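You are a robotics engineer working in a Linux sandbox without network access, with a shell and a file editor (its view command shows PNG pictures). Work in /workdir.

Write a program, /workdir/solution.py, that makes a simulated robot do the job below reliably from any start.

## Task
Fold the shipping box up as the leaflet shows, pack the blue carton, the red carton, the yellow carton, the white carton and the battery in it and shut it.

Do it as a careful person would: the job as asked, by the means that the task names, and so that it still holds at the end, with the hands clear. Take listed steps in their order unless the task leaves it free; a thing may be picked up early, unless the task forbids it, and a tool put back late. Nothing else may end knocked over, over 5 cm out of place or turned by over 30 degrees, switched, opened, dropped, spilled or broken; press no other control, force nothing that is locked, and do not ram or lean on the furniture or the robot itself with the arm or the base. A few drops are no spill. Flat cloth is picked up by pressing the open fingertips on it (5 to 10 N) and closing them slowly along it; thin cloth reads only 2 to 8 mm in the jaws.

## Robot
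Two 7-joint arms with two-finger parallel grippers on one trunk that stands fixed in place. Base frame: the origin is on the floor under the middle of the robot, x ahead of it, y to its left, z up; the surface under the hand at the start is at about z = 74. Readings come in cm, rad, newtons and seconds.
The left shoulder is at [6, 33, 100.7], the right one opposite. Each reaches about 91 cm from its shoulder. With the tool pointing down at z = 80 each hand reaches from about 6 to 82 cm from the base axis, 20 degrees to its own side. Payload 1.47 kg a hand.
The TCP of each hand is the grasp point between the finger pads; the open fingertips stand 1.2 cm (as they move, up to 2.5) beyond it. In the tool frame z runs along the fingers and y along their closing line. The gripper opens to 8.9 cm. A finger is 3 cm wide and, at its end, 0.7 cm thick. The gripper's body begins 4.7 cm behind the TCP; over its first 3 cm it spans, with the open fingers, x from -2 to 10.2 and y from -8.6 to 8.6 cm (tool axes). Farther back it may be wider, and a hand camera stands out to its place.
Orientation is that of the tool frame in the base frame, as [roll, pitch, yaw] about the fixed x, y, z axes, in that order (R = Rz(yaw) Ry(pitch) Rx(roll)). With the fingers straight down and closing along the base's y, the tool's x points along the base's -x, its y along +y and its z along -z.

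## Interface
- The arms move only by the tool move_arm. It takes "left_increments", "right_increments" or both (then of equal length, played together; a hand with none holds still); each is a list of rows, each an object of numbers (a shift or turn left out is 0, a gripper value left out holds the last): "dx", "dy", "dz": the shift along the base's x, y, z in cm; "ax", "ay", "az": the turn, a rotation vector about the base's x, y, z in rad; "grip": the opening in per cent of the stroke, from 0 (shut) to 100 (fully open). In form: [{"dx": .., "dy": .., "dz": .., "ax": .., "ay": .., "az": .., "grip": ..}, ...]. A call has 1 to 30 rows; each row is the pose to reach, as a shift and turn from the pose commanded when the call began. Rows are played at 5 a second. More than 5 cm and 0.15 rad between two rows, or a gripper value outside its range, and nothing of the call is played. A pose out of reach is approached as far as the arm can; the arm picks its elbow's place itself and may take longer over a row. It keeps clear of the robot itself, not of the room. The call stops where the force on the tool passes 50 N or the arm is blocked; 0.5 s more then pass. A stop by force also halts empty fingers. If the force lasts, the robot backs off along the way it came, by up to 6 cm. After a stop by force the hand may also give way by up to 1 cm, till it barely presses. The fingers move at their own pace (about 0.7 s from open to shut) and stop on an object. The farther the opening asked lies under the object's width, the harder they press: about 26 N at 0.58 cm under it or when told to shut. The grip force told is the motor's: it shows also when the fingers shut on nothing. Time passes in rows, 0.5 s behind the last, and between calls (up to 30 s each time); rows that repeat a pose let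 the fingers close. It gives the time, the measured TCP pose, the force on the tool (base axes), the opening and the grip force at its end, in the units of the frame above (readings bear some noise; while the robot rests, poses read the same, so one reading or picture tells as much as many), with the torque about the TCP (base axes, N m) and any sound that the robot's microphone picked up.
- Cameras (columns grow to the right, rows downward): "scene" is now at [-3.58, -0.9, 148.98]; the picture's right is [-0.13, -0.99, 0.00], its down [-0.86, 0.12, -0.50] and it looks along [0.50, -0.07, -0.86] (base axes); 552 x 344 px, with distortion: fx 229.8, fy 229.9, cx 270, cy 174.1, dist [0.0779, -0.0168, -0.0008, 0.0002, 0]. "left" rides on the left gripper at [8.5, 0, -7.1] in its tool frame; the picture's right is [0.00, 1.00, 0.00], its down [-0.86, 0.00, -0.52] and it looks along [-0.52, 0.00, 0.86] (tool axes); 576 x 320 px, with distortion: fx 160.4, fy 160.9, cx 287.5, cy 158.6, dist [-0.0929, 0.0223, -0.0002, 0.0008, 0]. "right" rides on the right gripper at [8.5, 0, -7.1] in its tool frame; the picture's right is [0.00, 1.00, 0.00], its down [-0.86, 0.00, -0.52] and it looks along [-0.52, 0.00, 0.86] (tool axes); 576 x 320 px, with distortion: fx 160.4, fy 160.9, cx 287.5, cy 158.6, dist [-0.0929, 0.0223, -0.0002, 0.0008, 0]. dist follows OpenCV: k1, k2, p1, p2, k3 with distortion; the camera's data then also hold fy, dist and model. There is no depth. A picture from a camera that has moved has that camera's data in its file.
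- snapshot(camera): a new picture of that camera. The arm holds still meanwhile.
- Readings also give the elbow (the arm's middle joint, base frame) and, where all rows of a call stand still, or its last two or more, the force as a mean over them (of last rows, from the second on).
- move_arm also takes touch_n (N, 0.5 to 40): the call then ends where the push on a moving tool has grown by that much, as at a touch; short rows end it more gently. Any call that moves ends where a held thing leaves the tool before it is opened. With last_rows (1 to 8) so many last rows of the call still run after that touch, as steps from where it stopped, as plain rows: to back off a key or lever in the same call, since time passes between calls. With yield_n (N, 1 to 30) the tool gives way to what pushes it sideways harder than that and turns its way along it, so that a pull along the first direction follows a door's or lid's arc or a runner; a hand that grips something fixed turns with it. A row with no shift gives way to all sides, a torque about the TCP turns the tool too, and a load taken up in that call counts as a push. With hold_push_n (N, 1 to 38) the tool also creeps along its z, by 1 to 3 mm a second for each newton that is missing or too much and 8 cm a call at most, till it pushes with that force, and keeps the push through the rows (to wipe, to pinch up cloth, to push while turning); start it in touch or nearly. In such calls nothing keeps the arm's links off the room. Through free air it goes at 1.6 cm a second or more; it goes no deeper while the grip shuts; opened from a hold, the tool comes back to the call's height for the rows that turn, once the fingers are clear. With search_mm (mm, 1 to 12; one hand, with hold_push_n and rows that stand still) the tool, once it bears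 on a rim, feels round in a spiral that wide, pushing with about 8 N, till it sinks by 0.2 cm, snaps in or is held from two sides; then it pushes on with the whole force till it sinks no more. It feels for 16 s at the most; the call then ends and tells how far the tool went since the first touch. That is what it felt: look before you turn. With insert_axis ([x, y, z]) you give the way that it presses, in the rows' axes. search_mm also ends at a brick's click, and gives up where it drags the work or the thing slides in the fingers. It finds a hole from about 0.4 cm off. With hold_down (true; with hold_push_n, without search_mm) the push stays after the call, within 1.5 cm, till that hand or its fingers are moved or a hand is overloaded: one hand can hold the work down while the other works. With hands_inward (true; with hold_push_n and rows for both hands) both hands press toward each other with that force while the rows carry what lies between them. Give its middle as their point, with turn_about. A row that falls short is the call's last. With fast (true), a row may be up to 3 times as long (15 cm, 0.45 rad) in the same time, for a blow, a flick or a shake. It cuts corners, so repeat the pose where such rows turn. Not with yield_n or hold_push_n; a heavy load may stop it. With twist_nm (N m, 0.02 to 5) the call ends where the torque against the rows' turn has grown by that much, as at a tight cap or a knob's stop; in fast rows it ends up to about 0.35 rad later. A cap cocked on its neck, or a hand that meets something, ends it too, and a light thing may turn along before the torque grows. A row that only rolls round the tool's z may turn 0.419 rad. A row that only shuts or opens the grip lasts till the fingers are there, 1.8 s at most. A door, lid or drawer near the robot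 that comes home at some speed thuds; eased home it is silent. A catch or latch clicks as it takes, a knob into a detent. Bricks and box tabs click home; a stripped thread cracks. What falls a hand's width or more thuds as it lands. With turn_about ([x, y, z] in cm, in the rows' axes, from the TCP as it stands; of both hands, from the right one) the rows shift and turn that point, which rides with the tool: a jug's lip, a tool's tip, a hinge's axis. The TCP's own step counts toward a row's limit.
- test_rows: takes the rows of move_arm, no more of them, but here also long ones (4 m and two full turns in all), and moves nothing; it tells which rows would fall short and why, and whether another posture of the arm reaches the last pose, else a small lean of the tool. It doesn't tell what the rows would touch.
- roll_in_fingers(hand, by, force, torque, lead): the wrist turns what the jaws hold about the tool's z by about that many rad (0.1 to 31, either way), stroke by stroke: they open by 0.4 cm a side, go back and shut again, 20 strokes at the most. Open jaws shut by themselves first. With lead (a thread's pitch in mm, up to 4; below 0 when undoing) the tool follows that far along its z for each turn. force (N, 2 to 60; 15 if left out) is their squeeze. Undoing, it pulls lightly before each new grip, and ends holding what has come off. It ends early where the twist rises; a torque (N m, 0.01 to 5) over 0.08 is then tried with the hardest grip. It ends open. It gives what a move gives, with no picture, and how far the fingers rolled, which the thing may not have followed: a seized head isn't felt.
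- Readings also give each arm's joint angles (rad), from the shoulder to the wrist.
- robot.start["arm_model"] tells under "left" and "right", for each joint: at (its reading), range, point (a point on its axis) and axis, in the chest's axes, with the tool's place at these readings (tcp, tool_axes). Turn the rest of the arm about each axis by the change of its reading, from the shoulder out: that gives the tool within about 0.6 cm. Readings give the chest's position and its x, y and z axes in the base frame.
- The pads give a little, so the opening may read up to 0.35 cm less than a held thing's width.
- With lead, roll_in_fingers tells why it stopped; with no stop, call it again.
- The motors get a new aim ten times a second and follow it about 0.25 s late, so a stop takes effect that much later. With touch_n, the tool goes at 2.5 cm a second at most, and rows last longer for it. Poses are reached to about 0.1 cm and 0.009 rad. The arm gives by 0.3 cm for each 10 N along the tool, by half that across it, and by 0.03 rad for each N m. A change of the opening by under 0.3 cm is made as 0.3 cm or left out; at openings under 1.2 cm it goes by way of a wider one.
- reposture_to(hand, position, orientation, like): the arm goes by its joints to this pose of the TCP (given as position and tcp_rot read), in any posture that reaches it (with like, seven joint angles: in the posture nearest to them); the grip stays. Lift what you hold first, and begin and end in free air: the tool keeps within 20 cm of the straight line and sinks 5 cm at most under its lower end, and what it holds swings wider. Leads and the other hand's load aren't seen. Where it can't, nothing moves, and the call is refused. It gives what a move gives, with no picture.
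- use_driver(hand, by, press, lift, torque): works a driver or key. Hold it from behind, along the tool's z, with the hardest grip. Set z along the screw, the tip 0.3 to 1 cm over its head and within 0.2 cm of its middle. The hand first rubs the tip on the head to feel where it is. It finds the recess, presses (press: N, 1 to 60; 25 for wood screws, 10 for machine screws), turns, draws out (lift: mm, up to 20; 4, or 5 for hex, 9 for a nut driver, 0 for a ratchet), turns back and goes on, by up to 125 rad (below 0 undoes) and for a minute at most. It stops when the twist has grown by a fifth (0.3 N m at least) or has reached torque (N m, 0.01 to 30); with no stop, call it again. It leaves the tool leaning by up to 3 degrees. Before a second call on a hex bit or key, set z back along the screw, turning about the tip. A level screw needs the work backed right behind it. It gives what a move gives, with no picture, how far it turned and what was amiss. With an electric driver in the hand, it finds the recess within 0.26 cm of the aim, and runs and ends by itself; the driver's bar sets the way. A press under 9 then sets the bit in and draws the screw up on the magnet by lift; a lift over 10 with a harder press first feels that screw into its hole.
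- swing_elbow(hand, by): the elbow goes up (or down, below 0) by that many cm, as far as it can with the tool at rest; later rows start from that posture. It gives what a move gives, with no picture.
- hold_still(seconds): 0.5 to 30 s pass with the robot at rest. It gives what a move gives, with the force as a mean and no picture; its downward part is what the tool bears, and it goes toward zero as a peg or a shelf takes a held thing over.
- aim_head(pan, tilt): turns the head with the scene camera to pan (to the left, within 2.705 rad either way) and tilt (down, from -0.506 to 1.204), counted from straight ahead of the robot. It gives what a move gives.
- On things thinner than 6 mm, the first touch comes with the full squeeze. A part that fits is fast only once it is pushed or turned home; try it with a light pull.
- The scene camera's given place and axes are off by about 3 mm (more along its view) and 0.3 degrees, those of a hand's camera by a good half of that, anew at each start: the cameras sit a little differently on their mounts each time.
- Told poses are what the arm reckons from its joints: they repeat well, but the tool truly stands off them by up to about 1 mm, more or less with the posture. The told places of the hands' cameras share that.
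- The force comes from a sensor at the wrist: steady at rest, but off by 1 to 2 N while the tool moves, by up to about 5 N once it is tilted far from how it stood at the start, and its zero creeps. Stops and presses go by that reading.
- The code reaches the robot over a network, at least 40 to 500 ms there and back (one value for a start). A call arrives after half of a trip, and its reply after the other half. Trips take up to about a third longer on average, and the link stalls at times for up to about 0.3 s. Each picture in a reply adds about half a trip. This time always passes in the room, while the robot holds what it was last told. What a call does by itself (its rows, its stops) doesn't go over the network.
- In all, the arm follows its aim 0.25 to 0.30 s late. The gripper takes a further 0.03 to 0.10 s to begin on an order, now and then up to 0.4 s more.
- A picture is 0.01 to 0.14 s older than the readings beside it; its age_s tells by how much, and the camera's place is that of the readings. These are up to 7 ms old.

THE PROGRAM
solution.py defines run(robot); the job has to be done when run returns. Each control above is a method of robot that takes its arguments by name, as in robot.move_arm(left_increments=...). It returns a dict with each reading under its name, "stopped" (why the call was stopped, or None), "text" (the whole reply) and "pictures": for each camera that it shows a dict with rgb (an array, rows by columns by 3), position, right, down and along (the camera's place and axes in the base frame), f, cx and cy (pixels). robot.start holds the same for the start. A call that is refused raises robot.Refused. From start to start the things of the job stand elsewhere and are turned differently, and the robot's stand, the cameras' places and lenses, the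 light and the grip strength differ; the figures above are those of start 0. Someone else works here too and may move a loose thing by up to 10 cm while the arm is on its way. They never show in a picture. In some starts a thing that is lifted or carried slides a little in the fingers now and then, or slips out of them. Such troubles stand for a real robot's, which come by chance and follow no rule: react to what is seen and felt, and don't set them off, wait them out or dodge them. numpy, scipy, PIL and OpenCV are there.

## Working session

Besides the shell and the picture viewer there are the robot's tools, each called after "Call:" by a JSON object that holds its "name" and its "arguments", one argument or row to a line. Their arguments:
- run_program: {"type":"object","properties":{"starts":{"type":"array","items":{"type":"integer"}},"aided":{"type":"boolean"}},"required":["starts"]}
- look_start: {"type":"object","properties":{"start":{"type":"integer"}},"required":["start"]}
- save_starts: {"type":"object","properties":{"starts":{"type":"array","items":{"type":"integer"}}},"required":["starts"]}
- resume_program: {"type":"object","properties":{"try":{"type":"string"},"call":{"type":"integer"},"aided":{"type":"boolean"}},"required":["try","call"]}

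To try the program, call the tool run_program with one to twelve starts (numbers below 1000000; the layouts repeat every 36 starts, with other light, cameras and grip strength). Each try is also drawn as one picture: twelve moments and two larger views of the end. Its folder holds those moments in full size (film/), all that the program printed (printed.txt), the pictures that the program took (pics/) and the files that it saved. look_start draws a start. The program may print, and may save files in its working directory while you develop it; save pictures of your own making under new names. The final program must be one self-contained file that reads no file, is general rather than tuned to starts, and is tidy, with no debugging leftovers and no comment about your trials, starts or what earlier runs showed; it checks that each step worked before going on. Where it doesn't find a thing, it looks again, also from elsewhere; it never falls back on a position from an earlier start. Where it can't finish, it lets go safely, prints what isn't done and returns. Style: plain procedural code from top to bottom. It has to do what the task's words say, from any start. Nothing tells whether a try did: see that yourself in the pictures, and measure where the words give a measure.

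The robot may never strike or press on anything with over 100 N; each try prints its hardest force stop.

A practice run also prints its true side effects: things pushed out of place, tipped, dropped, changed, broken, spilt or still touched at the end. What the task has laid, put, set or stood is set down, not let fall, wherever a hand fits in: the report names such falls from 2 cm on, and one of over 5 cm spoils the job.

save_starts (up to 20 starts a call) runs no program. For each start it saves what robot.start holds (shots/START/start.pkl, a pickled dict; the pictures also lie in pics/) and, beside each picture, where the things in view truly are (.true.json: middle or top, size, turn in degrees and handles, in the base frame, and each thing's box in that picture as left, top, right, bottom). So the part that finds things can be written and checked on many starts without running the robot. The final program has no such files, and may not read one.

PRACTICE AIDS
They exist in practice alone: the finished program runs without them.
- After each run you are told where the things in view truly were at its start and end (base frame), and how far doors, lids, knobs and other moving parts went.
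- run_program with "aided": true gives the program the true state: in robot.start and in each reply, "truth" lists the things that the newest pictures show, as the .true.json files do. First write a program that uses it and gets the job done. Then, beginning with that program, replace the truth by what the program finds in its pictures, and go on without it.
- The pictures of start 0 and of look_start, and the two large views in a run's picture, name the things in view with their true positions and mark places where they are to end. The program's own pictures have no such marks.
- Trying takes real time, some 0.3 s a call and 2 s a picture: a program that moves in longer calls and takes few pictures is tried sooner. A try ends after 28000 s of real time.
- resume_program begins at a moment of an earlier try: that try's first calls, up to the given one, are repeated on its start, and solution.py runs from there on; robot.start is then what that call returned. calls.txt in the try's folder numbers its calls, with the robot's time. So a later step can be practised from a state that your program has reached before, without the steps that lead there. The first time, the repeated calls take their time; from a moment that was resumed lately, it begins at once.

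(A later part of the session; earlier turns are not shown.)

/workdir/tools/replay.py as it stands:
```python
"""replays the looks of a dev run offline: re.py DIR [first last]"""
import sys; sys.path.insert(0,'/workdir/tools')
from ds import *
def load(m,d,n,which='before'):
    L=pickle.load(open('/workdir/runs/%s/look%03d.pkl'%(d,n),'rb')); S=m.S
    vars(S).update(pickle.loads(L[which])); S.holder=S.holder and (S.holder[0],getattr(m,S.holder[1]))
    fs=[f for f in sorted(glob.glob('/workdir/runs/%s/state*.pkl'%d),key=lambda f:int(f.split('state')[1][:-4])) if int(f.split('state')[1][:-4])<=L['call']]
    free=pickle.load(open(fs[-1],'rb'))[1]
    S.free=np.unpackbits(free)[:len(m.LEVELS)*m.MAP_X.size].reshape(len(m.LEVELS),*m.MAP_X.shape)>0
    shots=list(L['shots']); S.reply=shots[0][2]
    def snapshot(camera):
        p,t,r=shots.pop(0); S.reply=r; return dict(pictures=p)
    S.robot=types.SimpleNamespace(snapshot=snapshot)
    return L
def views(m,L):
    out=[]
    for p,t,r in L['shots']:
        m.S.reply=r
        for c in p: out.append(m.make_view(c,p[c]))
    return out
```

```bash
cd /workdir; cat src/a_motion.py; cat src/x_dev.py; cat tools/sub.py tools/inc.sh tools/t.sh tools/res.sh
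```

```text
"""Folds the shipping box as its leaflet shows, packs four cartons and a battery in it and shuts it.

Lengths are in cm and angles in degrees.  Most places are given in the box frame: its origin lies on the table under
the middle of the box's floor, u points to the lid, v to the left and z up.  A hand is named by its side, LEFT (+1) or
RIGHT (-1).  A pose is a tuple of the TCP's position and rotation in the base frame and the opening of the jaws.
"""
import itertools
import re
from types import SimpleNamespace

import cv2
import numpy as np
from scipy import ndimage
from scipy.spatial.transform import Rotation

LEFT, RIGHT = 1, -1
HAND = {LEFT: "left", RIGHT: "right"}
U, V, Z = np.eye(3)
TABLE = 74.0
STROKE = 8.88
FINGERS_DOWN = np.diag([-1.0, 1.0, -1.0])
ELBOW_UP = [0.24, -0.36, 0.0, 2.3, 0.0, 1.2, 0.24]

# The things to pack: size, place in the box (u, v) and the direction of their long side there.
ITEMS = {
    "blue carton": ((8.8, 3.0, 2.1), (0.3, -5.4), 0),
    "red carton": ((8.8, 3.0, 2.1), (0.3, 5.4), 0),
    "yellow carton": ((5.8, 2.4, 1.8), (1.0, 0.0), 90),
    "white carton": ((5.2, 2.7, 2.0), (-2.85, 0.0), 90),
    "battery": ((4.8, 2.6, 1.7), (4.85, 0.0), 90),
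}

# What the robot knows at present: its last reply, the poses it has commanded, and where the things are.
S = SimpleNamespace()


class Snag(Exception):
    """A step went wrong in a way that a new look and another go may mend."""


class FellShort(Snag):
    """An arm did not get to its pose, though nothing stopped it."""


class Stuck(Exception):
    """The job cannot be finished."""


# ---------------------------------------------------------------- geometry

def sind(angle):
    return np.sin(np.radians(angle))


def cosd(angle):
    return np.cos(np.radians(angle))


def wrap(angle, period=360):
    return (angle + period / 2) % period - period / 2


def bearing(vector):
    return np.degrees(np.arctan2(vector[1], vector[0]))


def level(angle):
    """The level unit vector with this bearing."""
    return np.array([cosd(angle), sind(angle), 0.0])


def slope(angle):
    """The unit vector that rises from u by this angle."""
    return np.array([cosd(angle), 0.0, sind(angle)])


def turn(axis, angle):
    return cv2.Rodrigues(np.radians(angle) * np.asarray(axis, float))[0]


def frame(x, y, yaw, tilt=0.0):
    """Origin and axes of a thing on the table.  A tilt tips the box over its front edge, or (below 0) the lid's crease."""
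    flat = turn(Z, yaw)
    axes = flat @ turn(V, -tilt)
    return np.array([x, y, TABLE]) + (axes - flat) @ U * (7.3 if tilt > 0 else -12.0), axes


def to_base(points):
    origin, axes = frame(*S.box)
    return origin + np.asarray(points, float) @ axes.T


def to_box(points):
    origin, axes = frame(*S.box)
    return (np.asarray(points, float) - origin) @ axes


def lean(toward=0, tilt=0, camera=0):
    """Tool rotation: fingers down, the hand camera at that bearing, and the wrist tilted toward another."""
    return turn(level(toward + 90), tilt) @ turn(Z, camera + 180) @ FINGERS_DOWN


def fingertip(rotation, gap, finger=None):
    """From the TCP to the point between the fingertips, or to the tip of the pad that lies toward `finger`."""
    length = np.interp(gap, [0, 0.89, 2.22, 4.44, 6.66, STROKE], [2.45, 2.51, 2.53, 2.37, 1.96, 1.23])
    side = 0 if finger is None else np.sign(rotation[:, 1] @ finger)
    return rotation @ [0, side * gap / 2, length]


def tip(point, rotation, gap=0.0, finger=None):
    """The pose that puts the fingertips at a point, with point and rotation given in the box frame."""
    return to_base(point - fingertip(rotation, gap, finger)), frame(*S.box)[1] @ rotation, gap


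def with_gap(pose, gap):
    return pose[0], pose[1], gap


def shifted(pose, shift):
    return pose[0] + frame(*S.box)[1] @ shift, pose[1], pose[2]


def raised(s, height):
    """The hand's pose, moved straight up until the TCP is at least that high over the table."""
    position, rotation, gap = S.aim[s]
    return position + Z * max(0, TABLE + height - position[2]), rotation, gap


def shoulder(s):
    return np.array([6.0, 33.0 * s, 100.7])


def overreach(s, pose):
    """How far a pose lies beyond what the arm reaches with some bend left in its elbow."""
    arm = pose[0] - 27 * pose[1][:, 2] - shoulder(s)
    along = arm @ pose[1][:, 2]
    return np.hypot(along, np.sqrt(arm @ arm - along ** 2) - 7.6) - 62.5


# ---------------------------------------------------------------- readings and motion

def heed(reply):
    """Counts the clicks that a reply reports, and returns it."""
    S.clicks += sum(line.count("click") for line in reply["text"].splitlines() if line.startswith("heard"))
    return reply


def reading(s, name):
    return S.reply[f"{HAND[s]}_{name}"]


def measured(s):
    return np.array(reading(s, "position"), float), Rotation.from_euler("xyz", reading(s, "tcp_rot")).as_matrix()


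def tip_place(s, finger=None):
    position, rotation = measured(s)
    return to_box(position) + fingertip(frame(*S.box)[1].T @ rotation, reading(s, "finger_gap"), finger)


def force(s):
    """The force on the tool, in the box frame."""
    return np.array(reading(s, "force"), float) @ frame(*S.box)[1]


def resync(s):
    """Takes the commanded pose from the measured one, allowing for how the arm gives under its load."""
    position, rotation = measured(s)
    load = np.array(reading(s, "force"), float)
    S.aim[s] = position - 0.05 * load * (np.linalg.norm(load) > 3), rotation, S.aim[s][2]


def make_rows(paths, step):
    """Fills in the way points of one or both hands with poses near enough to each other to be rows."""
    paths = {s: path if isinstance(path, list) else [path] for s, path in paths.items()}
    rows = [{s: S.aim[s] for s in paths}]
    for i in range(max(len(path) for path in paths.values())):
        start, legs, count = rows[-1], {}, 1
        for s, path in paths.items():
            position, rotation, gap = path[min(i, len(path) - 1)]
            spin = Rotation.from_matrix(rotation @ start[s][1].T).as_rotvec()
            legs[s] = position - start[s][0], spin, gap - start[s][2]
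            count = max(count, np.linalg.norm(legs[s][0]) / step, np.linalg.norm(spin) / 0.14, abs(legs[s][2]) / 1.8)
        count = int(np.ceil(count))
        for part in np.arange(1, count + 1) / count:
            rows.append({s: (start[s][0] + part * shift, Rotation.from_rotvec(part * spin).as_matrix() @ start[s][1],
                             start[s][2] + part * opening) for s, (shift, spin, opening) in legs.items()})
    return rows[1:]


def increment(s, pose):
    spin = Rotation.from_matrix(pose[1] @ S.aim[s][1].T).as_rotvec()
    values = [*(pose[0] - S.aim[s][0]), *spin, np.clip(100 * pose[2] / STROKE, 0, 100)]
    return dict(zip(("dx", "dy", "dz", "ax", "ay", "az", "grip"), map(float, values)))


def play(paths, step=4.0, touch=None, carrying=False):
    """Moves one or both hands through their way points.  Returns whether a touch ended the move early."""
    rows = make_rows(paths, step)
    while rows:
        count = 1
        while count < min(30, len(rows)) and all(np.trace(rows[count][s][1] @ S.aim[s][1].T) > -0.8 for s in paths):
            count += 1
        call = {f"{HAND[s]}_increments": [increment(s, row[s]) for row in rows[:count]] for s in paths}
        if touch:
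            call["touch_n"] = touch
        S.reply = heed(S.robot.move_arm(**call))
        stop = S.reply["stopped"]
        in_row = re.search(r"stopped in row (\d+)", S.reply["text"])
        if stop and in_row:
            count = max(1, min(count, int(in_row.group(1))))
        S.aim.update(rows[count - 1])
        rows = rows[count:]
        short = [s for s in paths
                 if np.linalg.norm(measured(s)[0] - S.aim[s][0]) > 0.8 + 0.1 * np.linalg.norm(force(s))]
        if not stop and not short:
            continue
        last = dict(S.aim)
        for s in HAND if stop else short:
            resync(s)
        if not stop:
            raise FellShort("an arm fell short of its pose")
        if "left the tool" in stop and not carrying:
            # Card that slides off a finger is reported like a lost load: both hands take up their poses again.
            play(last, step)
        elif touch and "as was asked" in stop:
            return True
        else:
            raise Snag(stop)
    return False


def wait(seconds):
    S.reply = heed(S.robot.hold_still(seconds=seconds))


def set_posture(s, pose, like=ELBOW_UP):
    """Goes to a pose in free air by the joints, with the elbow up and the wrist unwound."""
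    angles = Rotation.from_matrix(pose[1]).as_euler("xyz")
    try:
        S.reply = S.robot.reposture_to(hand=HAND[s], position=pose[0].tolist(), orientation=angles.tolist(), like=like)
    except S.robot.Refused:
        play({s: with_gap(pose, S.aim[s][2])})
    resync(s)


def watch_pose(point, camera, height, tilt=20):
    """Fingertips that high over a point of the table (base frame), the camera looking down at that bearing from them."""
    rotation = lean(camera + 180, tilt, camera)
    return np.array([point[0], point[1], TABLE + height]) - fingertip(rotation, 0), rotation, 0.0


def park_pose(s):
    return watch_pose((S.box[0] + 1, S.box[1] + 21 * s), 0, 17)


def free_hands():
    return [s for s in HAND if not S.holder or s != S.holder[0]]


def park(*hands):
    """Takes hands up and beside the box, where their cameras see it and they are out of each other's way."""
    try:
        play({s: [raised(s, 13), with_gap(park_pose(s), S.aim[s][2]), park_pose(s)] for s in hands})
    except FellShort:
        play({s: with_gap(S.aim[s], 0) for s in hands})
    for s in hands:
        resync(s)
        wound = max(abs(reading(s, "joint angles")[k]) for k in (2, 4)) > 0.7
        if wound or np.linalg.norm(S.aim[s][0] - park_pose(s)[0]) > 1:
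            set_posture(s, park_pose(s))


# ---------------------------------------------------------------- development only: truth and logging
import pickle, sys, traceback, time
np.set_printoptions(precision=1, suppress=True, linewidth=200)
D = SimpleNamespace(n=0, tag="", lo=None, hi=None, shots=[], box=None, fold={}, items={}, stop_at=STOP_AT)
TRACE, LOG, _print = open("trace.txt", "w"), open("log.txt", "w"), print


def print(*a):
    _print(*a, file=LOG, flush=True)
    _print("#", *a, file=TRACE, flush=True)
    if str(a[0]).startswith(("Not", "Done")):
        _print(*a)


class Logged:
    def __init__(self, robot):
        self.r, self.start, self.Refused, self.calls = robot, robot.start, robot.Refused, 0

    def __getattr__(self, name):
        def call(**kw):
            self.calls += 1
            try:
                r = getattr(self.r, name)(**kw)
            except self.Refused as e:
                print("   REFUSED", name, e)
                raise
            if name == "snapshot":
                D.shots.append((r["pictures"], r.get("truth", []), {k: v for k, v in S.reply.items() if k not in ("pictures", "truth")}))
                return r
            who = sys._getframe(2)
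            for l in r["text"].split("\n"):
                if not l.startswith(("t:", "stops so", "left_", "right_", "chest", "head", "truth")) and "joints allow" not in l and "as was asked" not in l:
                    print("   NOTE c%d %s: %s" % (self.calls, who.f_code.co_name, l.split("; the commanded")[0][:200]))
            q = np.array([r[h + "_joint angles"] for h in ("left", "right")])
            D.lo, D.hi = (q, q) if D.lo is None else (np.minimum(D.lo, q), np.maximum(D.hi, q))
            S.reply = r
            TRACE.write("c%d t%.0f %s/%s " % (self.calls, r["t"], who.f_code.co_name, who.f_lineno) + " | ".join(
                "%s g%.2f F%s q%s" % (tip_place(s), reading(s, "finger_gap"), force(s), np.array(reading(s, "joint angles"))) for s in HAND) + "\n")
            TRACE.flush()
            return r
        return call


def take_truth():
    T = []
    for _, truth, _ in D.shots:
        T += truth.get("things", truth) if isinstance(truth, dict) else truth
    D.fold, D.box, D.items = {}, None, []
    for t in T:
        if "now" in t and t["name"].startswith("shipping box"):
            D.fold[t["name"][13:]] = t["now"]
        elif t["name"] == "shipping box":
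            D.box = (t["centre"][0], t["centre"][1], wrap(t["yaw"] + 90), 0.0)
        elif t["name"] in ("carton", "battery"):
            D.items.append((*t["centre"], t["yaw"], max(t["size"])))
    return T


def state():
    return pickle.dumps({k: v for k, v in vars(S).items() if k not in ("robot", "reply", "free", "holder")} | dict(holder=S.holder and (S.holder[0], S.holder[1].__name__)))


def item_error(name):
    near = [t for t in D.items if t[4] == ITEMS[name][0][0]]
    if name not in S.items:
        return "%s:?" % name[:3]
    if not near:
        return ""
    t = min(near, key=lambda t: np.hypot(t[0] - S.items[name][0], t[1] - S.items[name][1]))
    return "%s:%.1f/%.0f" % (name[:3], np.hypot(t[0] - S.items[name][0], t[1] - S.items[name][1]), wrap(S.items[name][2] - t[3], 180))


def traced(name):
    real = globals()[name]

    def call(*a):
        D.shots, before, failed = [], state(), True
        try:
            result = real(*a)
            failed = False
            return result
        finally:
            T = take_truth()
            D.n += 1
            pickle.dump(dict(kind=name, args=a, tag=D.tag, shots=D.shots, before=before, after=state(), call=S.robot.calls, failed=failed), open("look%03d.pkl" % D.n, "wb"))
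            short = lambda k: "".join(w[0] for w in k.split()) if "flap" not in k else "flap"
            if name == "look_at_item":
                print("   L%d" % D.n, a[1], *([to_box((*S.items[a[1]][:2], 74))[:2], "%.0f" % wrap(S.items[a[1]][2] - S.box[2], 180)] if a[1] in S.items else []), item_error(a[1]))
            else:
                errors = [e for e in map(item_error, ITEMS) if e and (e[-1] == "?" or float(e[4:7].strip("/")) > 0.6)]
                print("   L%d box %.1f %.1f %.0f" % (D.n, *S.box[:3]), "err %.2f %.2f %.1f" % tuple(np.subtract(S.box, D.box)[:3]) if D.box else "",
                      *["%s=%.0f%s" % (short(k), v, "(%.0f)" % D.fold[k] if abs(D.fold.get(k, v) - v) > 3 and k not in ("wall top", "inner wall") or abs(D.fold.get(k, v) - v) > 15 else "") for k, v in S.fold.items()
                        if abs(v) > 3 and v not in (90, 96) or abs(D.fold.get(k, v) - v) > 15], *errors)
    globals()[name] = call


for _name in ("survey", "look_at_box", "look_at_item"):
    traced(_name)


def stage(what):
    if D.lo is not None and np.abs([D.lo, D.hi]).max() > 2.95:
        print("      q", " ".join("%s%d:%.1f..%.1f" % ("lr"[i], j + 1, D.lo[i, j], D.hi[i, j]) for i in (0, 1) for j in range(7) if D.hi[i, j] > 2.95 or D.lo[i, j] < -2.95))
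    D.tag, D.lo = what, None
    print("== %s  (call %d, t=%.0f)" % (what, S.robot.calls, S.reply["t"]))
    pickle.dump((state(), np.packbits(S.free)), open("state%03d.pkl" % S.robot.calls, "wb"))
    if D.stop_at and D.stop_at in what:
        raise KeyError("test over")


_run = run


def run(robot):
    try:
        _run(Logged(robot))
    except Exception:
        if "test over" not in repr(sys.exc_info()[1]):
            print(traceback.format_exc())
        print("Not finished: CRASH", repr(sys.exc_info()[1]))
    print("   cpu %.0f" % time.process_time())
def sub(p,*pairs):
    p='/workdir/src/'+p; s=open(p).read()
    for a,b in pairs:
        assert s.count(a)==1,(p,a,s.count(a))
        s=s.replace(a,b)
    open(p,'w').write(s)
#!/bin/bash
# inc.sh RUN: incidents in the logs of a dev run
for d in runs/$1_start*; do echo "--- $d"; grep -v "^==\|^   L[0-9]\|^      q\|^   cpu\|^Done\|click, click\|fold_ear: stopped in row.*left the tool" $d/log.txt | cut -c1-210; grep "^==" $d/log.txt | sed 's/  (call.*//' | uniq -c | awk '$1>1 && !($1==5 && $3=="packing")'; done
#!/bin/bash
# t.sh run start pattern n : trace from the first line that matches
grep -A$4 -m1 "$3" runs/$1_start$2/trace.txt | sed -E 's/ q\[[^]]*\]//g; s/ t[0-9]+ / /; s/\[ +/[/g; s/ +/ /g; s/\. /.0 /g' | cut -c1-${5:-140}
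#!/bin/bash
# res.sh DIR CALL ["stop-at"]: builds a program that goes on from a saved stage with src/z_try.py
cd /workdir
python - "$1" "$2" <<'P'
import sys,zlib,base64
raw=open('runs/%s/state%03d.pkl'%(sys.argv[1],int(sys.argv[2])),'rb').read()
open('src/y_resume.py','w').write('''

import zlib, base64
SAVED = %r


def run(robot):
    begin(Logged(robot))
    st, free = pickle.loads(zlib.decompress(base64.b64decode(SAVED)))
    vars(S).update(pickle.loads(st))
    S.holder = S.holder and (S.holder[0], globals()[S.holder[1]])
    S.free = np.unpackbits(free)[:len(LEVELS) * MAP_X.size].reshape(len(LEVELS), *MAP_X.shape) > 0
    try:
        trial()
    except Exception:
        if "test over" not in repr(sys.exc_info()[1]):
            _print(traceback.format_exc()[-700:])


def peek(tag="", s=None):
    D.shots = []
    for c in ("scene", "left", "right"):
        S.robot.snapshot(camera=c)
    take_truth()
    f = {k: D.fold.get(k, np.nan) for k in PANELS}
    _print("%%s fw%%.0f wt%%.0f iw%%.0f s%%.0f/%%.0f e%%.0f/%%.0f d%%s" %% (tag, *[f[k] for k in FRONT],
           np.r_[to_box((*D.box[:2], 74))[:2], D.box[2] - S.box[2]] if D.box else ""), *([tip_place(s), "g%%.2f" %% reading(s, "finger_gap"), force(s)] if s else []))
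'''%base64.b64encode(zlib.compress(raw)).decode())
P
tools/build.sh try "$3"
```

```bash
cd /workdir; cat src/b_model.py; cat src/v_vision.py
```

```text
# ---------------------------------------------------------------- the box as panels and creases

def make_panels():
    """Each panel's parent, a point on its crease, the bearing in which it leaves the crease, and its outline."""
    def both_halves(half):
        return half + [(u, -v) for u, v in reversed(half)]

    panels = {
        "floor": (None, (0, 0), 0, both_halves([(-7.15, 9.15), (7.15, 9.15)])),
        "front wall": ("floor", (-7.15, 0), 180, both_halves([(-11.97, 9.2), (-7.15, 9.2)])),
        "wall top": ("front wall", (-11.97, 0), 180, both_halves([(-12.66, 9.0), (-11.97, 9.0)])),
        "inner wall": ("wall top", (-12.66, 0), 180, both_halves([(-17.42, 8.6), (-12.66, 8.9)])),
        "back wall": ("floor", (7.15, 0), 0, both_halves([(7.15, 9.2), (11.95, 9.2)])),
        "lid": ("back wall", (11.95, 0), 0, both_halves([(11.95, 8.8), (25.25, 8.8)])),
        "lid flap": ("lid", (25.25, 0), 0, both_halves([(25.25, 8.2), (29.5, 7.2)])),
    }
    for s, side in HAND.items():
        for name, parent, crease, out, outline in (
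                ("side", "floor", (0, 9.15), 90, [(-6.9, 9.15), (-6.9, 14.0), (6.9, 14.0), (6.9, 9.15)]),
                ("front ear", f"{side} side", (-6.82, 0), 180,
                 [(-12.85, 9.35), (-12.85, 12.9), (-10.8, 13.8), (-6.82, 13.85), (-6.82, 9.35)]),
                ("back ear", f"{side} side", (6.82, 0), 0,
                 [(6.82, 9.35), (6.82, 13.85), (10.5, 13.85), (12.45, 12.9), (12.45, 9.35)]),
                ("lid wing", "lid", (0, 8.76), 90,
                 [(12.6, 8.76), (13.1, 10.2), (14.5, 11.4), (17.2, 12.8), (23.2, 12.8), (24.7, 8.76)])):
            panels[f"{side} {name}"] = parent, (crease[0], crease[1] * s), out * s, [(u, v * s) for u, v in outline][::s]
    return panels


PANELS = make_panels()
FRONT = "front wall", "wall top", "inner wall", "left side", "right side", "left front ear", "right front ear"
HALF_CARD = 0.15
CORNERS = {name: np.array([(u, v, z) for u, v in outline for z in (-HALF_CARD, HALF_CARD)])
           for name, (*_, outline) in PANELS.items()}


def panel_frames(place, fold):
    """For each panel the shift and rotation that take its points on the flat blank to the base frame."""
    origin, axes = frame(*place)
    frames = {None: (origin + HALF_CARD * axes[:, 2], axes)}
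    for name, (parent, crease, out, _) in PANELS.items():
        shift, rotation = frames[parent]
        bend, pivot = turn(level(out - 90), fold[name]), np.array([*crease, 0])
        frames[name] = shift + rotation @ (pivot - bend @ pivot), rotation @ bend
    return frames


def panel_grid(name, pitch):
    """Points spread over a panel of the flat blank."""
    outline = np.array(PANELS[name][3], np.float32)
    low, high = outline.min(0) + 0.05, outline.max(0) - 0.05
    us, vs = (np.linspace(a, b, int((b - a) / pitch) + 2) for a, b in zip(low, high))
    return np.array([(u, v, 0) for u in us for v in vs if cv2.pointPolygonTest(outline, (u, v), False) >= 0])


GRIDS = {name: panel_grid(name, 0.7) for name in PANELS}


def box_points():
    frames = panel_frames(S.box, S.fold)
    return np.vstack([frames[name][0] + grid @ frames[name][1].T for name, grid in GRIDS.items()])


def ground(x, y):
    """The height of what an item at this place lies on."""
    u, v, _ = to_box((x, y, TABLE))
    return 2 * HALF_CARD if abs(u) < 7 and abs(v) < 9 else 0.0


def in_box(name):
    return name in S.items and ground(*S.items[name][:2]) > 0


def note_box(place):
    """Notes a new place (x, y, yaw, tilt) of the box, which has taken its contents along."""
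    packed = {name: (to_box((*item[:2], TABLE)), item[2] - S.box[2]) for name, item in S.items.items() if in_box(name)}
    S.box = tuple(place)
    for name, (point, skew) in packed.items():
        S.items[name] = (*to_base(point)[:2], place[2] + skew, S.items[name][3])


# ---------------------------------------------------------------- what stands in the way

CELL, CELLS = 0.5, 121


def map_cells(centre):
    steps = (np.arange(CELLS) - CELLS // 2) * CELL
    return np.stack(np.meshgrid(centre[0] + steps, centre[1] + steps, indexing="ij"), -1)


def cell_of(centre, points):
    return tuple(np.clip(np.round((points[:, :2] - centre) / CELL).astype(int) + CELLS // 2, 0, CELLS - 1).T)


def footprint(cells, name, margin):
    x, y, yaw, size = S.items[name]
    local = np.abs((cells - (x, y)) @ turn(Z, yaw)[:2, :2])
    return (local < np.array(size[:2]) / 2 + margin).all(-1)


def height_map(name):
    """How high things stand round an item, which is itself left out."""
    centre = np.array(S.items[name][:2])
    cells = map_cells(centre)
    heights = clutter_heights(cells)
    for other in S.items:
        heights[footprint(cells, other, 1.3)] = 0
    for other in set(S.items) - {name}:
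        heights[footprint(cells, other, 0)] = S.items[other][3][2] + ground(*S.items[other][:2])
    card = box_points()
    card = card[card[:, 2] > TABLE + 1]
    np.maximum.at(heights, cell_of(centre, card), card[:, 2] - TABLE)
    return centre, heights, ndimage.maximum_filter(heights, 3), ndimage.maximum_filter(heights, 7)


def collisions(heights, points):
    """A measure of how many of the points are in or near something."""
    cells, z = cell_of(heights[0], points), points[:, 2] - TABLE
    inside, near = (z < heights[2][cells]).sum(), ((z < heights[3][cells] + 1) & (heights[3][cells] > 0)).sum()
    return np.sqrt(inside) + 0.1 * np.sqrt(near) + (z < 0.1).sum()


def elbow_room(heights, point):
    """The distance from a point to the nearest thing."""
    taken = map_cells(heights[0])[heights[1] > 0]
    return np.linalg.norm(taken - point[:2], axis=1).min() if len(taken) else np.inf

# ---------------------------------------------------------------- pictures as maps of the table

PITCH, PLANE = 0.25, TABLE + 1
MAP_X, MAP_Y = np.meshgrid(np.arange(10, 110, PITCH), np.arange(-70, 70, PITCH))
MAP_CORNER, WHOLE_MAP = np.array([MAP_X[0, 0], MAP_Y[0, 0]]), np.s_[0:, 0:]


def picture_axes(picture):
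    return np.array([picture["right"], picture["down"], picture["along"]], float)


def pixels(picture, points):
    """Where points of the base frame show in a picture; those out of its sight get a place outside it."""
    x, y, depth = np.moveaxis((points - picture["position"]) @ picture_axes(picture).T, -1, 0)
    depth = np.maximum(depth, 0.05 + np.hypot(x, y) / 3)
    x, y = x / depth, y / depth
    k1, k2, p1, p2, k3 = picture["dist"]
    r2 = x * x + y * y
    gain = 1 + r2 * (k1 + r2 * (k2 + r2 * k3))
    gain = np.where(r2 < (picture["cx"] ** 2 + picture["cy"] ** 2) * 1.3 / picture["f"] ** 2, gain, 2)
    return np.stack([picture["cx"] + picture["f"] * (x * gain + 2 * p1 * x * y + p2 * (r2 + 2 * x * x)),
                     picture["cy"] + picture["fy"] * (y * gain + 2 * p2 * x * y + p1 * (r2 + 2 * y * y))], -1)


def own_gripper(picture, s):
    """The part of a hand camera's picture that its own fingers and gripper fill."""
    hidden = np.zeros(picture["rgb"].shape[:2], np.uint8)
    hidden[int(picture["cy"] + 0.58 * picture["fy"]):] = 1
    position, rotation = measured(s)
    gap = reading(s, "finger_gap")
    end = position + fingertip(rotation, gap)
    for side in (-1, 1):
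        for rings in (((-0.2, 1.2), (3.6, 1.7)), ((3.0, 1.7), (4.5, 3.2), (7, 5.0))):
            corners = [(x, side * (gap / 2 + out), -back) for back, thick in rings
                       for out in (-0.25, thick) for x in (-1.7, 1.7)]
            cv2.fillConvexPoly(hidden, cv2.convexHull(np.int32(pixels(picture, end + corners @ rotation.T))), 1)
    return hidden


def arm_cover(picture, s):
    """The part of a picture that an arm and its hand may fill."""
    covered = np.zeros(picture["rgb"].shape[:2], np.uint8)
    position, rotation = measured(s)
    joints = shoulder(s), np.array(reading(s, "elbow")), position - 27 * rotation[:, 2], position - 15 * rotation[:, 2]
    balls = [(point, 1.8) for point in hand_points((position, rotation, reading(s, "finger_gap")))]
    balls += [(point, radius) for a, b, radius in zip(joints, joints[1:], (10, 9, 6)) for point in np.linspace(a, b, 12)]
    for point, radius in balls:
        depth = (point - picture["position"]) @ picture["along"]
        if depth > radius:
            centre = np.int32(pixels(picture, point))
            cv2.circle(covered, centre.tolist(), int(radius * picture["f"] / depth), 1, -1)
    return covered


def mat_colour(chroma):
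    """The colour of the green mat, which is the greenest thing that takes up much of the picture."""
    greenness = -chroma @ [2, 1]
    colour = np.median(chroma[greenness > np.percentile(greenness, 90)], axis=0)
    for _ in range(3):
        colour = np.median(chroma[np.linalg.norm(chroma - colour, axis=1) < 0.08], axis=0)
    return colour


def mount_error(axes, error):
    """A camera's shift and rotation in the base frame, from shifts along and turns about its own axes."""
    return error[:3] @ axes, turn(error[3:] @ axes, 1)


def make_view(camera, picture):
    """Throws a picture on to the table and sorts its colours, which are measured against those of the mat."""
    shift, rotation = mount_error(picture_axes(picture), S.mount[camera])
    picture = {**picture, "position": picture["position"] + shift,
               **dict(zip(("right", "down", "along"), picture_axes(picture) @ rotation.T))}
    rgb = cv2.GaussianBlur(picture["rgb"].astype(np.float32), (0, 0), 0.7)
    where = np.float32(pixels(picture, np.dstack([MAP_X, MAP_Y, np.full_like(MAP_X, PLANE)])))
    open_view = MAP_X > S.table_front + 1.2
    for s in HAND:
        if camera == HAND[s]:
            rgb[own_gripper(picture, s) > 0] = np.nan
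        else:
            open_view &= cv2.remap(arm_cover(picture, s), where, None, cv2.INTER_NEAREST) == 0
    log = np.log(cv2.remap(rgb, where, None, cv2.INTER_LINEAR, borderValue=[np.nan] * 3) + 3)
    seen, chroma = np.isfinite(log[..., 1]), log[..., [0, 2]] - log[..., [1]]
    if camera not in S.mat_colour:
        S.mat_colour[camera] = mat_colour(chroma[seen])
    red, blue = np.moveaxis(chroma - S.mat_colour[camera], -1, 0)
    # Tan runs from 0 on the mat to 1 on the card, and tint is what lies off that line.
    tan, tint = 2.52 * red - 1.43 * blue, 0.49 * red + 0.87 * blue
    on_line = np.abs(tint + 0.05 * np.maximum(tan - 1, 0)) < 0.085
    neutral = (np.hypot(red - 0.15, blue - 0.11) < 0.115) & open_view
    mat, grey = on_line & (np.abs(tan) < 0.58), neutral & (MAP_Y < S.mat_edge + 1)
    light = log[..., 1] - np.median(log[mat | grey, 1]) if (mat | grey).any() else log[..., 1]
    # A black thing adds little colour to the pixels along its edge, which are told by their darkness instead.
    neutral |= mat & (light < -0.3) & ndimage.binary_dilation(neutral & ~grey & (light < -0.4), iterations=2)
    table = mat & ~neutral & (light > -0.9) | grey & (np.abs(light + 0.1) < 0.5)
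    masks = {
        "mat": mat & table,
        "table": table,
        "card": on_line & (tan > 0.58) & (tan < 2.1) & (light > -1.4) & (MAP_X > S.table_front + 1.2),
        "neutral": neutral & ~table,
        "blue carton": (red < 0) & (blue > 0.3),
        "red carton": (red > 0.55) & (blue > -0.14),
        "yellow carton": (blue < -0.55) & (red < 0.7) & (tint < -0.25) & (light > -1.1),
        "white carton": neutral & ~table & (light > 0.2),
        "battery": neutral & ~table & (light < 0.2),
    }
    eye = np.array(picture["position"], float)
    return SimpleNamespace(camera=camera, eye=eye, axes=picture_axes(picture), seen=seen, light=light, masks=masks,
                           weight=(picture["f"] / (eye[2] - TABLE) / 5.5) ** 2)


def map_places(view, points):
    """The columns and rows of a view's map at which points show."""
    rise = np.maximum(view.eye[2] - points[..., 2:], 1)
    return (view.eye[:2] + (points[..., :2] - view.eye[:2]) * (view.eye[2] - PLANE) / rise - MAP_CORNER) / PITCH


def window(centre, reach):
    """The rows and columns of the maps that lie round a place."""
    low, high = ((np.array(centre[:2]) + way - MAP_CORNER) / PITCH for way in (-reach, reach))
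    return tuple(slice(int(np.clip(low[k], 0, size - 8)), int(np.clip(high[k], 8, size)))
                 for k, size in zip((1, 0), MAP_X.shape))


def draw(view, solids, cut, fineness=1):
    """A window of a view's map that tells by number which convex solid shows where.  Solids are given by corners."""
    image = np.zeros(np.multiply(MAP_X[cut].shape, fineness), np.uint8)
    for number, corners in enumerate(solids, 1):
        places = (map_places(view, corners) - (cut[1].start, cut[0].start) + 0.5) * fineness - 0.5
        cv2.fillConvexPoly(image, cv2.convexHull(np.int32(places * 16)), number, shift=4)
    return image


def silhouette(view, solids, cut):
    """How much of each cell of a window the solids cover."""
    covered = np.minimum(draw(view, solids, cut, 3), 1) * np.uint8(9)
    return cv2.resize(covered, MAP_X[cut].shape[::-1], interpolation=cv2.INTER_AREA).astype(np.float32) / 9


def evidence(view, thing, cut=WHOLE_MAP):
    """A map that is 1 where a view shows the thing's colour, -1 where it shows bare ground, and 0 elsewhere."""
    floor, rim = (draw(view, [to_base([(u, v, z) for u in us for v in (-half, half)])], cut) > 0
                  for us, half, z in (((-8, 8), 10, 1), ((-6.2, 6.6), 8.8, 5)))
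    bare = view.masks["table"][cut] | view.masks["card"][cut] & floor & rim
    return np.float32(np.where(view.masks[thing][cut], 1, -1.0 * bare))


def align(views, thing, solids_of, start, spread, cut):
    """Adjusts the figures that place a thing, each within about its spread, until its silhouettes fit the views."""
    start, spread = np.array(start, float), np.array(spread, float)
    figures, shown = start.copy(), [evidence(view, thing, cut) for view in views]
    for blur in (1.2, 0.8, 0.5, 0.3, 0.3, 0.2, 0.2):
        nudges = np.diag(np.maximum(spread * blur / 3, np.minimum(spread, 0.1)))
        matrix, vector = np.diag(spread ** -2.0), (start - figures) / spread ** 2
        for view, seen in zip(views, shown):
            def cover(nudge):
                return silhouette(view, solids_of(figures + nudge, view), cut)

            def smooth(image):
                return cv2.GaussianBlur(image * np.abs(seen), (0, 0), blur / PITCH).ravel()

            slopes = np.array([smooth(cover(nudge) - cover(-nudge)) / (2 * nudge.sum()) for nudge in nudges])
            gain = 4 * view.weight * blur
            matrix += gain * slopes @ slopes.T
            vector += gain * slopes @ smooth((seen + 1) / 2 - cover(0))
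        figures += np.linalg.solve(matrix, vector)
    return figures


def halo(cover):
    """The cells that lie just outside a silhouette."""
    distance = ndimage.distance_transform_edt(cover < 0.5) * PITCH
    return (distance > 0.5) & (distance < 1.6)


def search(views, thing, solids_at, centre, size, yaws, count=1):
    """The likeliest places (x, y, yaw) of a thing, found by sliding its silhouettes at a centre over the maps."""
    cut = window(centre, size)
    anchor = np.round((np.array(centre[:2]) - MAP_CORNER) / PITCH).astype(int) - (cut[1].start, cut[0].start)
    shown, scores = [min(view.weight, 1) ** 0.5 * evidence(view, thing) for view in views], []
    for yaw in yaws:
        covers = [silhouette(view, solids_at(*centre[:2], yaw), cut) for view in views]
        patterns = [cover / cover.sum() - halo(cover) / halo(cover).sum() / 2 for cover in covers]
        scores.append(sum(cv2.filter2D(seen, -1, pattern, anchor=tuple(anchor), borderType=cv2.BORDER_CONSTANT)
                          for seen, pattern in zip(shown, patterns)))
    best, places = np.max(scores, axis=0), []
    for _ in range(count):
        cell = np.unravel_index(best.argmax(), best.shape)
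        places.append((MAP_X[cell], MAP_Y[cell], yaws[np.argmax([score[cell] for score in scores])]))
        best[np.hypot(MAP_X - MAP_X[cell], MAP_Y - MAP_Y[cell]) < 5] = -np.inf
    return places


def shares(view, thing, solids, cut):
    """The shares of a silhouette that show the thing and bare ground, and the same of the cells just outside it."""
    cover, seen = silhouette(view, solids, cut), evidence(view, thing, cut)
    return [(seen[cells] == value).sum() / max(1, cells.sum()) for cells in (cover > 0.5, halo(cover)) for value in (1, -1)]


# ---------------------------------------------------------------- looking

LEVELS = np.arange(1, 24)


def look(*cameras):
    """Views from new pictures.  The space through which they show the table is noted as free."""
    views = [make_view(camera, heed(S.robot.snapshot(camera=camera))["pictures"][camera]) for camera in cameras]
    for view in views:
        bare = ndimage.grey_erosion(ndimage.grey_closing(np.uint8(view.masks["table"]), 4), 3)
        for free, height in zip(S.free, LEVELS[LEVELS < view.eye[2] - TABLE - 3]):
            places = map_places(view, np.dstack([MAP_X, MAP_Y, np.full_like(MAP_X, TABLE + height)]))
            free |= cv2.remap(bare, np.float32(places), None, cv2.INTER_NEAREST) > 0
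    return views


def clutter_heights(cells):
    """How high anything may stand at these places, for all that the pictures so far have shown."""
    heights = np.cumprod(~S.free, axis=0).sum(0) * (MAP_X > S.table_front + 2)
    heights = np.float32(np.where(heights > 0, heights + 0.5, 0))
    return cv2.remap(heights, np.float32((cells - MAP_CORNER) / PITCH), None, cv2.INTER_NEAREST)


def box_solids(place, fold):
    frames = panel_frames((*place[:3], 0), fold)
    return [frames[name][0] + corners @ frames[name][1].T for name, corners in CORNERS.items()]


def box_window():
    return window(to_base((7, 0, 0)), 32)


def likeness(views, fold):
    """How well a folding of the box explains the views: by its outline, and by the light and dark of its panels."""
    solids, cut, total = sorted(box_solids(S.box, fold), key=lambda corners: corners[:, 2].mean()), box_window(), 0
    for view in views:
        panels, card = draw(view, solids, cut), view.masks["card"][cut]
        outline = (card & (panels > 0)).sum() - (view.masks["table"][cut] & (panels > 0)).sum()
        sums, counts = np.bincount(panels[card], view.light[cut][card]), np.bincount(panels[card])
        total += view.weight * PITCH ** 2 * (outline + 4 * (sums ** 2 / np.maximum(counts, 1)).sum())
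    return total


def locked():
    """The panels that are held fast once both tabs of the front wall have clicked home."""
    return FRONT if S.clicks >= 2 else ()


def flap_fits(fold):
    """Whether the lid's flap lies on one side of the front wall or above it, rather than through it."""
    shift, rotation = panel_frames((0, 0, 0), fold)["lid flap"]
    u, _, z = (shift + GRIDS["lid flap"] @ rotation.T).T
    return not ((np.abs(u + 7.1) < 0.4) & (z < TABLE + 4.3)).any()


def read_creases(views, creases):
    """Finds the angles of these creases.  Where the views leave one open, it stays as it was expected."""
    expected = np.array([S.fold[name] for name in creases])

    def merit(angles):
        fold = {**S.fold, **dict(zip(creases, angles))}
        return likeness(views, fold) - min(3, abs(angles - expected).sum() / 5) if flap_fits(fold) else -np.inf

    limits = {"wall top": 0, "left side": 80, "right side": 80, "lid flap": 120}
    choices = [(0, 20, 40, 96) if "ear" in name else range(0, limits.get(name, 100) + 1, 10) for name in creases]
    best = max([expected, *map(np.array, itertools.product(*choices))], key=merit)
    best = max((best + step for step in itertools.product((0, -3, 3, -6, 6), repeat=len(creases))), key=merit)
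    S.fold.update(zip(creases, np.maximum(best, 0)))


def fit_box(views):
    """Refines the box's place, with the angles of the panels that stand free.  Returns whether it fits the views."""
    free = [name for name, angle in S.fold.items() if angle > 12 and name not in locked() and "ear" not in name]

    def solids_of(figures, _=None):
        return box_solids(figures, {**S.fold, **dict(zip(free, figures[3:]))})

    start = [*S.box[:3], *[S.fold[name] for name in free]]
    figures = align(views, "card", solids_of, start, [1, 1, 2] + [3] * len(free), box_window())
    S.box = (*figures[:3], 0.0)
    S.fold.update(zip(free, figures[3:]))
    card, table, card_beside, _ = np.average([shares(view, "card", solids_of(figures), box_window()) for view in views],
                                             axis=0, weights=[view.weight for view in views])
    return card > 0.2 and table < 0.07 * card and card_beside < 0.12


def find_box(views, yaws):
    """Searches the views for the box, wherever it has got to."""
    for _ in range(2):
        S.box = (*search(views, "card", lambda *place: box_solids(place, S.fold), S.box, 40, yaws)[0], 0.0)
        yaws = S.box[2] + np.arange(-6, 7, 3)


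def look_at_box(*creases):
    """Finds out where the box and the items are now, and how far these groups of creases are bent."""
    views = look("scene", *[HAND[s] for s in free_hands()])
    place, fold = S.box, {**S.fold, **dict.fromkeys(locked(), 90)}
    for lost in (False, True):
        S.box, S.fold = place, dict(fold)
        if lost:
            find_box(views, place[2] + np.arange(-40, 41, 8))
        for group in creases:
            if group[0] not in locked():
                read_creases(views, group)
        if fit_box(views):
            break
    else:
        S.box, S.fold = place, fold
        raise Snag("the box does not look as it should")
    found, S.box = S.box, place
    note_box(found)
    for name in ITEMS:
        if not in_box(name):
            track_item(views, name)


def item_solids(name, x, y, yaw, heights=(0, 1)):
    size = ITEMS[name][0]
    corners = np.array(list(itertools.product((-0.5, 0.5), (-0.5, 0.5), heights))) * size
    return [corners @ turn(Z, yaw).T + (x, y, TABLE + ground(x, y))]


def fit_item(views, name, place, anew=False):
    """Refines a guess at an item's place, and notes it if the views bear it out."""
    # Shade and gloss blur the line between white and black, which counts only when the item is found anew.
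    cut, colour = window(place, 10), "neutral" if name in ("white carton", "battery") else name
    place = align(views, colour, lambda figures, _: item_solids(name, *figures), place[:3], [1.5, 1.5, 15], cut)
    solids = item_solids(name, *place)
    item, bare, item_beside, bare_beside = np.transpose([shares(view, colour, solids, cut) for view in views])
    plain = (item > 0.45) & (item_beside < 0.15) & (bare_beside > 0.4)
    if anew:
        plain &= [shares(view, name, solids, cut)[0] > 0.35 for view in views]
        plain &= all(np.hypot(*(place[:2] - other[:2])) > 2 for other in S.items.values())
    if not plain.any() or bare.max() > 0.6:
        return False
    S.items[name] = (*place, ITEMS[name][0])
    return True


def track_item(views, name):
    """Returns whether the views show an item.  One that is merely hidden is taken to lie where it lay."""
    if name in S.items:
        place = S.items[name][:3]
        if fit_item(views, name, place):
            return True
        if max(shares(view, name, item_solids(name, *place), window(place, 10))[1] for view in views) < 0.7:
            return False
        del S.items[name]
    guesses = search(views, name, lambda *place: item_solids(name, *place, (0.5,)), S.box, 8, np.arange(0, 180, 15), 3)
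    return any(fit_item(views, name, guess, anew=True) for guess in guesses)


def look_at_item(s, name):
    """A close look at an item and at its neighbours.  Returns whether it has been seen."""
    views, place = look(HAND[s]), S.items[name][:2]
    near = [other for other, item in S.items.items() if np.hypot(*np.subtract(item[:2], place)) < 9]
    return name in [other for other in near if track_item(views, other)]


def watch(s, point, height=15):
    """Takes a hand from beside the box to where its camera sees a point of the table."""
    away = (point - shoulder(s)) * [1, 1, 0]
    camera, distance = bearing(away), np.linalg.norm(away)
    tilt = np.interp(distance, [32, 44], [0, 20])
    pose = watch_pose(shoulder(s) + level(camera) * np.clip(distance - tilt / 4, 28, 68), camera, height, tilt)
    play({s: [shifted(park_pose(s), 5 * Z), shifted(pose, (20 - height) * Z), pose]})


def find_items():
    """Looks over the table from more and more places until every item has been seen."""
    for ahead, aside in ((20, 22), (5, 30), (-6, 22), (28, 30), (0, 5)):
        for s in HAND:
            if len(S.items) < len(ITEMS):
                watch(s, np.array([min(S.box[0] + ahead, 74), S.box[1] + aside * s, TABLE]), 17)
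                views = look("scene", HAND[s])
                for name in ITEMS:
                    track_item(views, name)
                play({s: shifted(S.aim[s], 3 * Z)})
                park(s)


def find_table(view):
    """Notes the table's front edge and the right edge of the mat, beyond which the table is grey."""
    mat = ndimage.binary_opening(view.masks["mat"], np.ones((12, 12)))
    if not mat.any():
        raise Stuck("the table is not in sight")
    stretch = (view.eye[2] - TABLE) / (view.eye[2] - PLANE)
    S.table_front, S.mat_edge = view.eye[:2] + stretch * ([MAP_X[mat].min(), MAP_Y[mat].min()] - view.eye[:2])


def calibrate(views):
    """Finds how the cameras truly sit on their mounts, from views of the flat blank at two turns of each wrist."""
    cameras = list(S.mount)

    def solids_of(figures, view):
        shift, rotation = mount_error(view.axes, figures[3:].reshape(-1, 6)[cameras.index(view.camera)])
        return [view.eye + (corners - view.eye - shift) @ rotation for corners in box_solids(figures, S.fold)]

    spread = np.ravel([np.array([1, 1, 1.7, 1, 1, 1]) * (0.3 if camera == "scene" else 0.17) for camera in cameras])
    figures = align(views, "card", solids_of, [*S.box[:3], *0 * spread], [1, 1, 2, *spread], box_window())
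    if max(shares(view, "card", solids_of(figures, view), box_window())[1] for view in views) > 0.04:
        raise Snag("the blank has moved between the views")
    S.box, S.mount = (*figures[:3], 0.0), dict(zip(cameras, figures[3:].reshape(-1, 6)))


def survey():
    """Finds the table and the flat blank, and calibrates the cameras on the blank."""
    S.mount = {camera: np.zeros(6) for camera in S.mount}
    pictures = {camera: S.robot.snapshot(camera=camera)["pictures"][camera] for camera in S.mount}
    find_table(make_view("scene", pictures["scene"]))
    find_box([make_view(*picture) for picture in pictures.items()], np.arange(-64, 65, 8))
    play({s: with_gap(S.aim[s], 0) for s in HAND})
    for s in HAND:
        set_posture(s, park_pose(s))
    views = look(*S.mount)
    if not fit_box(views):
        raise Snag("the blank has not been found")
    for s in HAND:
        play({s: watch_pose(to_base((4, 0, 0)) + 8 * s * V, -90 * s, 17)})
        views += look(HAND[s])
        park(s)
    calibrate(views)
    S.blank = np.array(S.box)
    S.free[:, draw(SimpleNamespace(eye=1e4 * Z), box_solids(S.box, S.fold), WHOLE_MAP) > 0] = True
```

```bash
cd /workdir; sed -n 322,342p src/c_steps.py; cat tools/front.py tools/lifts.py tools/ears.py; ls runs | tail -8; cat src/z_try.py
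```

```text
    other, pinch = -s, S.aim[s]
    rotation = lean(90 * other, 35)
    opened = with_gap(S.aim[other], 3.1)
    S.holder = None
    play({other: [opened, shifted(opened, 8 * Z), tip((-3, 8.5 * other, 10), rotation)]
          + [tip((-6.6, 6.5 * other, z), rotation) for z in (8, 6.5, 5.8, 5.4)]})
    for _ in range(12):
        lack = 36 - np.linalg.norm(force(other))
        if locked():
            break
        if lack > 3:
            play({other: shifted(S.aim[other], -min(0.4, lack / 45) * Z)}, step=0.2)
        else:
            shear_front(s)
    play({s: shifted(pinch, -0.8 * Z)}, step=0.2)
    play({s: [with_gap(shifted(pinch, -0.5 * Z), 1.3)] * 2 + [with_gap(pinch, 3.1), with_gap(shifted(pinch, 8 * Z), 3.1)]})
    play({other: [tip((-6.6, 6.5 * other, z), rotation) for z in (4.8, 5.6, 9)]})


def lid_hinge(wall):
    """The crease between the back wall, at this angle, and the lid."""
import sys,re,glob,numpy as np
for d in sorted(sum((glob.glob('/workdir/runs/%s_start*'%a) for a in sys.argv[1:]),[])):
    T=open(d+'/trace.txt').read().split('# == locking the front wall')
    for prev,t in zip(T,T[1:]):
        L=[l for l in t.split('# ==')[0].split('\n') if ' fold_front/' in l]
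        look=[l for l in prev.split('\n') if ' box ' in l][-1]
        P=[[np.array(re.findall(r'-?\d+\.?\d*',h.split('q[')[0].split('/')[-1].split(' ',1)[-1] if i==0 else h.split('q[')[0]),float) for i,h in enumerate(l.split(' | '))] for l in L]
        if not P: continue
        i=int(abs(P[0][1][1])<abs(P[0][0][1]))
        print(d.split('_')[-1][5:],'LR'[i],' '.join(re.findall(r'err \S+|fw=\S+|iw=\S+|[lr]s=\S+',look)),' | '.join('%.1f %.1f g%.2f F%.0f,%.0f'%(p[i][0],p[i][2],p[i][3],p[i][4],p[i][6]) for p in P[2:]),'OK' if 'click, click' in t.split('# ==')[0] else '<<<')
import sys,re,glob,numpy as np
for d in sorted(glob.glob('/workdir/runs/%s_start*'%sys.argv[1])):
    L=[l for l in open(d+'/trace.txt') if ' lift_side/' in l]; out=[]
    for k in range(0,len(L)-4,5):
        P=[[np.array(re.findall(r'-?\d+\.?\d*',h.split('q[')[0].split('/')[-1].split(' ',1)[-1] if i==0 else h.split('q[')[0]),float) for i,h in enumerate(l.split(' | '))] for l in L[k:k+5]]
        i=int(P[0][1][3]>3); s=1-2*i
        a,b,c=P[1][i],P[2][i],P[3][i]
        out.append('%s Fz%.0f z%.1f | v%.1f Fv%.0f Fz%.0f | Fv%.1f'%('LR'[i],a[6],a[2],s*b[1]+b[3]/2,s*b[5],b[6],s*c[5]))
    print(d.split('_')[-1],'   '.join(out))
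import sys; sys.path.insert(0,'/workdir/tools')
from replay import *
np.set_printoptions(precision=0,suppress=True,linewidth=200)
m=build(); S=m.S
def truth(L):
    f={}
    for p,T,r in L['shots']:
        for t in (T.get('things',T) if isinstance(T,dict) else T):
            if 'now' in t and t['name'].startswith('shipping box'): f[t['name'][13:]]=t['now']
    return f
for d in sys.argv[1:]:
    fs=sorted(glob.glob('/workdir/runs/'+d+'/look*.pkl')); done=set()
    for n in range(2,len(fs)+1):
        L=load(m,d,n,'after')
        if L['kind']!='look_at_box' or not (' ear' in L['tag'] or ' side' in L['tag']): continue
        name=L['tag'].replace('folding the ',''); T=truth(L); S.fold.update(T); vs=views(m,L)
        r=np.array([m.likeness(vs,{**S.fold,name:a}) for a in (0,20,40,55,70,80,96)])
        print(d,n,name,'%.0f'%T.get(name,-1),r-r[-1 if 'ear' in name else -2])
066_start2
067_start16
068_start16
069_start17
070_start10
070_start16
070_start2
070_start33


def trial():
    s = LEFT
    def on_inner_wall(wall, bend, tilt, off=0.0):
        angle = wall + bend - 90
        return (top_hinge(wall, np.interp(bend, [45, 95, 130, 165], [10, 50, 50, 20])) + 3.2 * slope(90 - angle)
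                + (0.15 + off + max(0, 0.7 * cosd(angle + tilt))) * slope(180 - angle))

    def push(wall, bend, off=0.0):
        tilt = np.interp(bend, [50, 80], [18, 4])
        return at_front(s, on_inner_wall(wall, bend, tilt, off), tilt)

    def roll(bend):
        tilt = np.interp(bend, [125, 160], [4, 17])
        point = on_inner_wall(np.interp(bend, [80, 100, 140, 165], [89, 87, 87, 89]), bend, tilt)
        behind = np.interp(bend, [105, 120, 145, 165], [-9, -7.9, -7.8, -7.5])
        return at_front(s, point, tilt, (point[0] - behind) / cosd(tilt), U)
    start = min(S.fold["front wall"], 88), min(S.fold["wall top"] + S.fold["inner wall"], 80)
    peek("start", s)
    way = np.r_[np.linspace(start, (89, max(45, start[1])), 9), np.linspace((89, max(45, start[1])), (89, 80), 6)[1:]]
    play({s: [shifted(push(*start, 2), 6 * Z), push(*start, 2)] + [push(*angles) for angles in way]})
    peek("pushed", s)
    play({s: roll(80)}, step=0.3)
    peek("open", s)
    for bends in ((85, 90, 95), (100, 105), (110, 115), (120, 125)):
        play({s: [roll(bend) for bend in bends]})
        peek("%d" % bends[-1], s)
    P = [p[0] for p in D.shots]
    cv2.imwrite("peek.png", np.vstack([cv2.resize(list(p.values())[0]["rgb"], (864, 480))[..., ::-1] for p in P[1:]]))
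```

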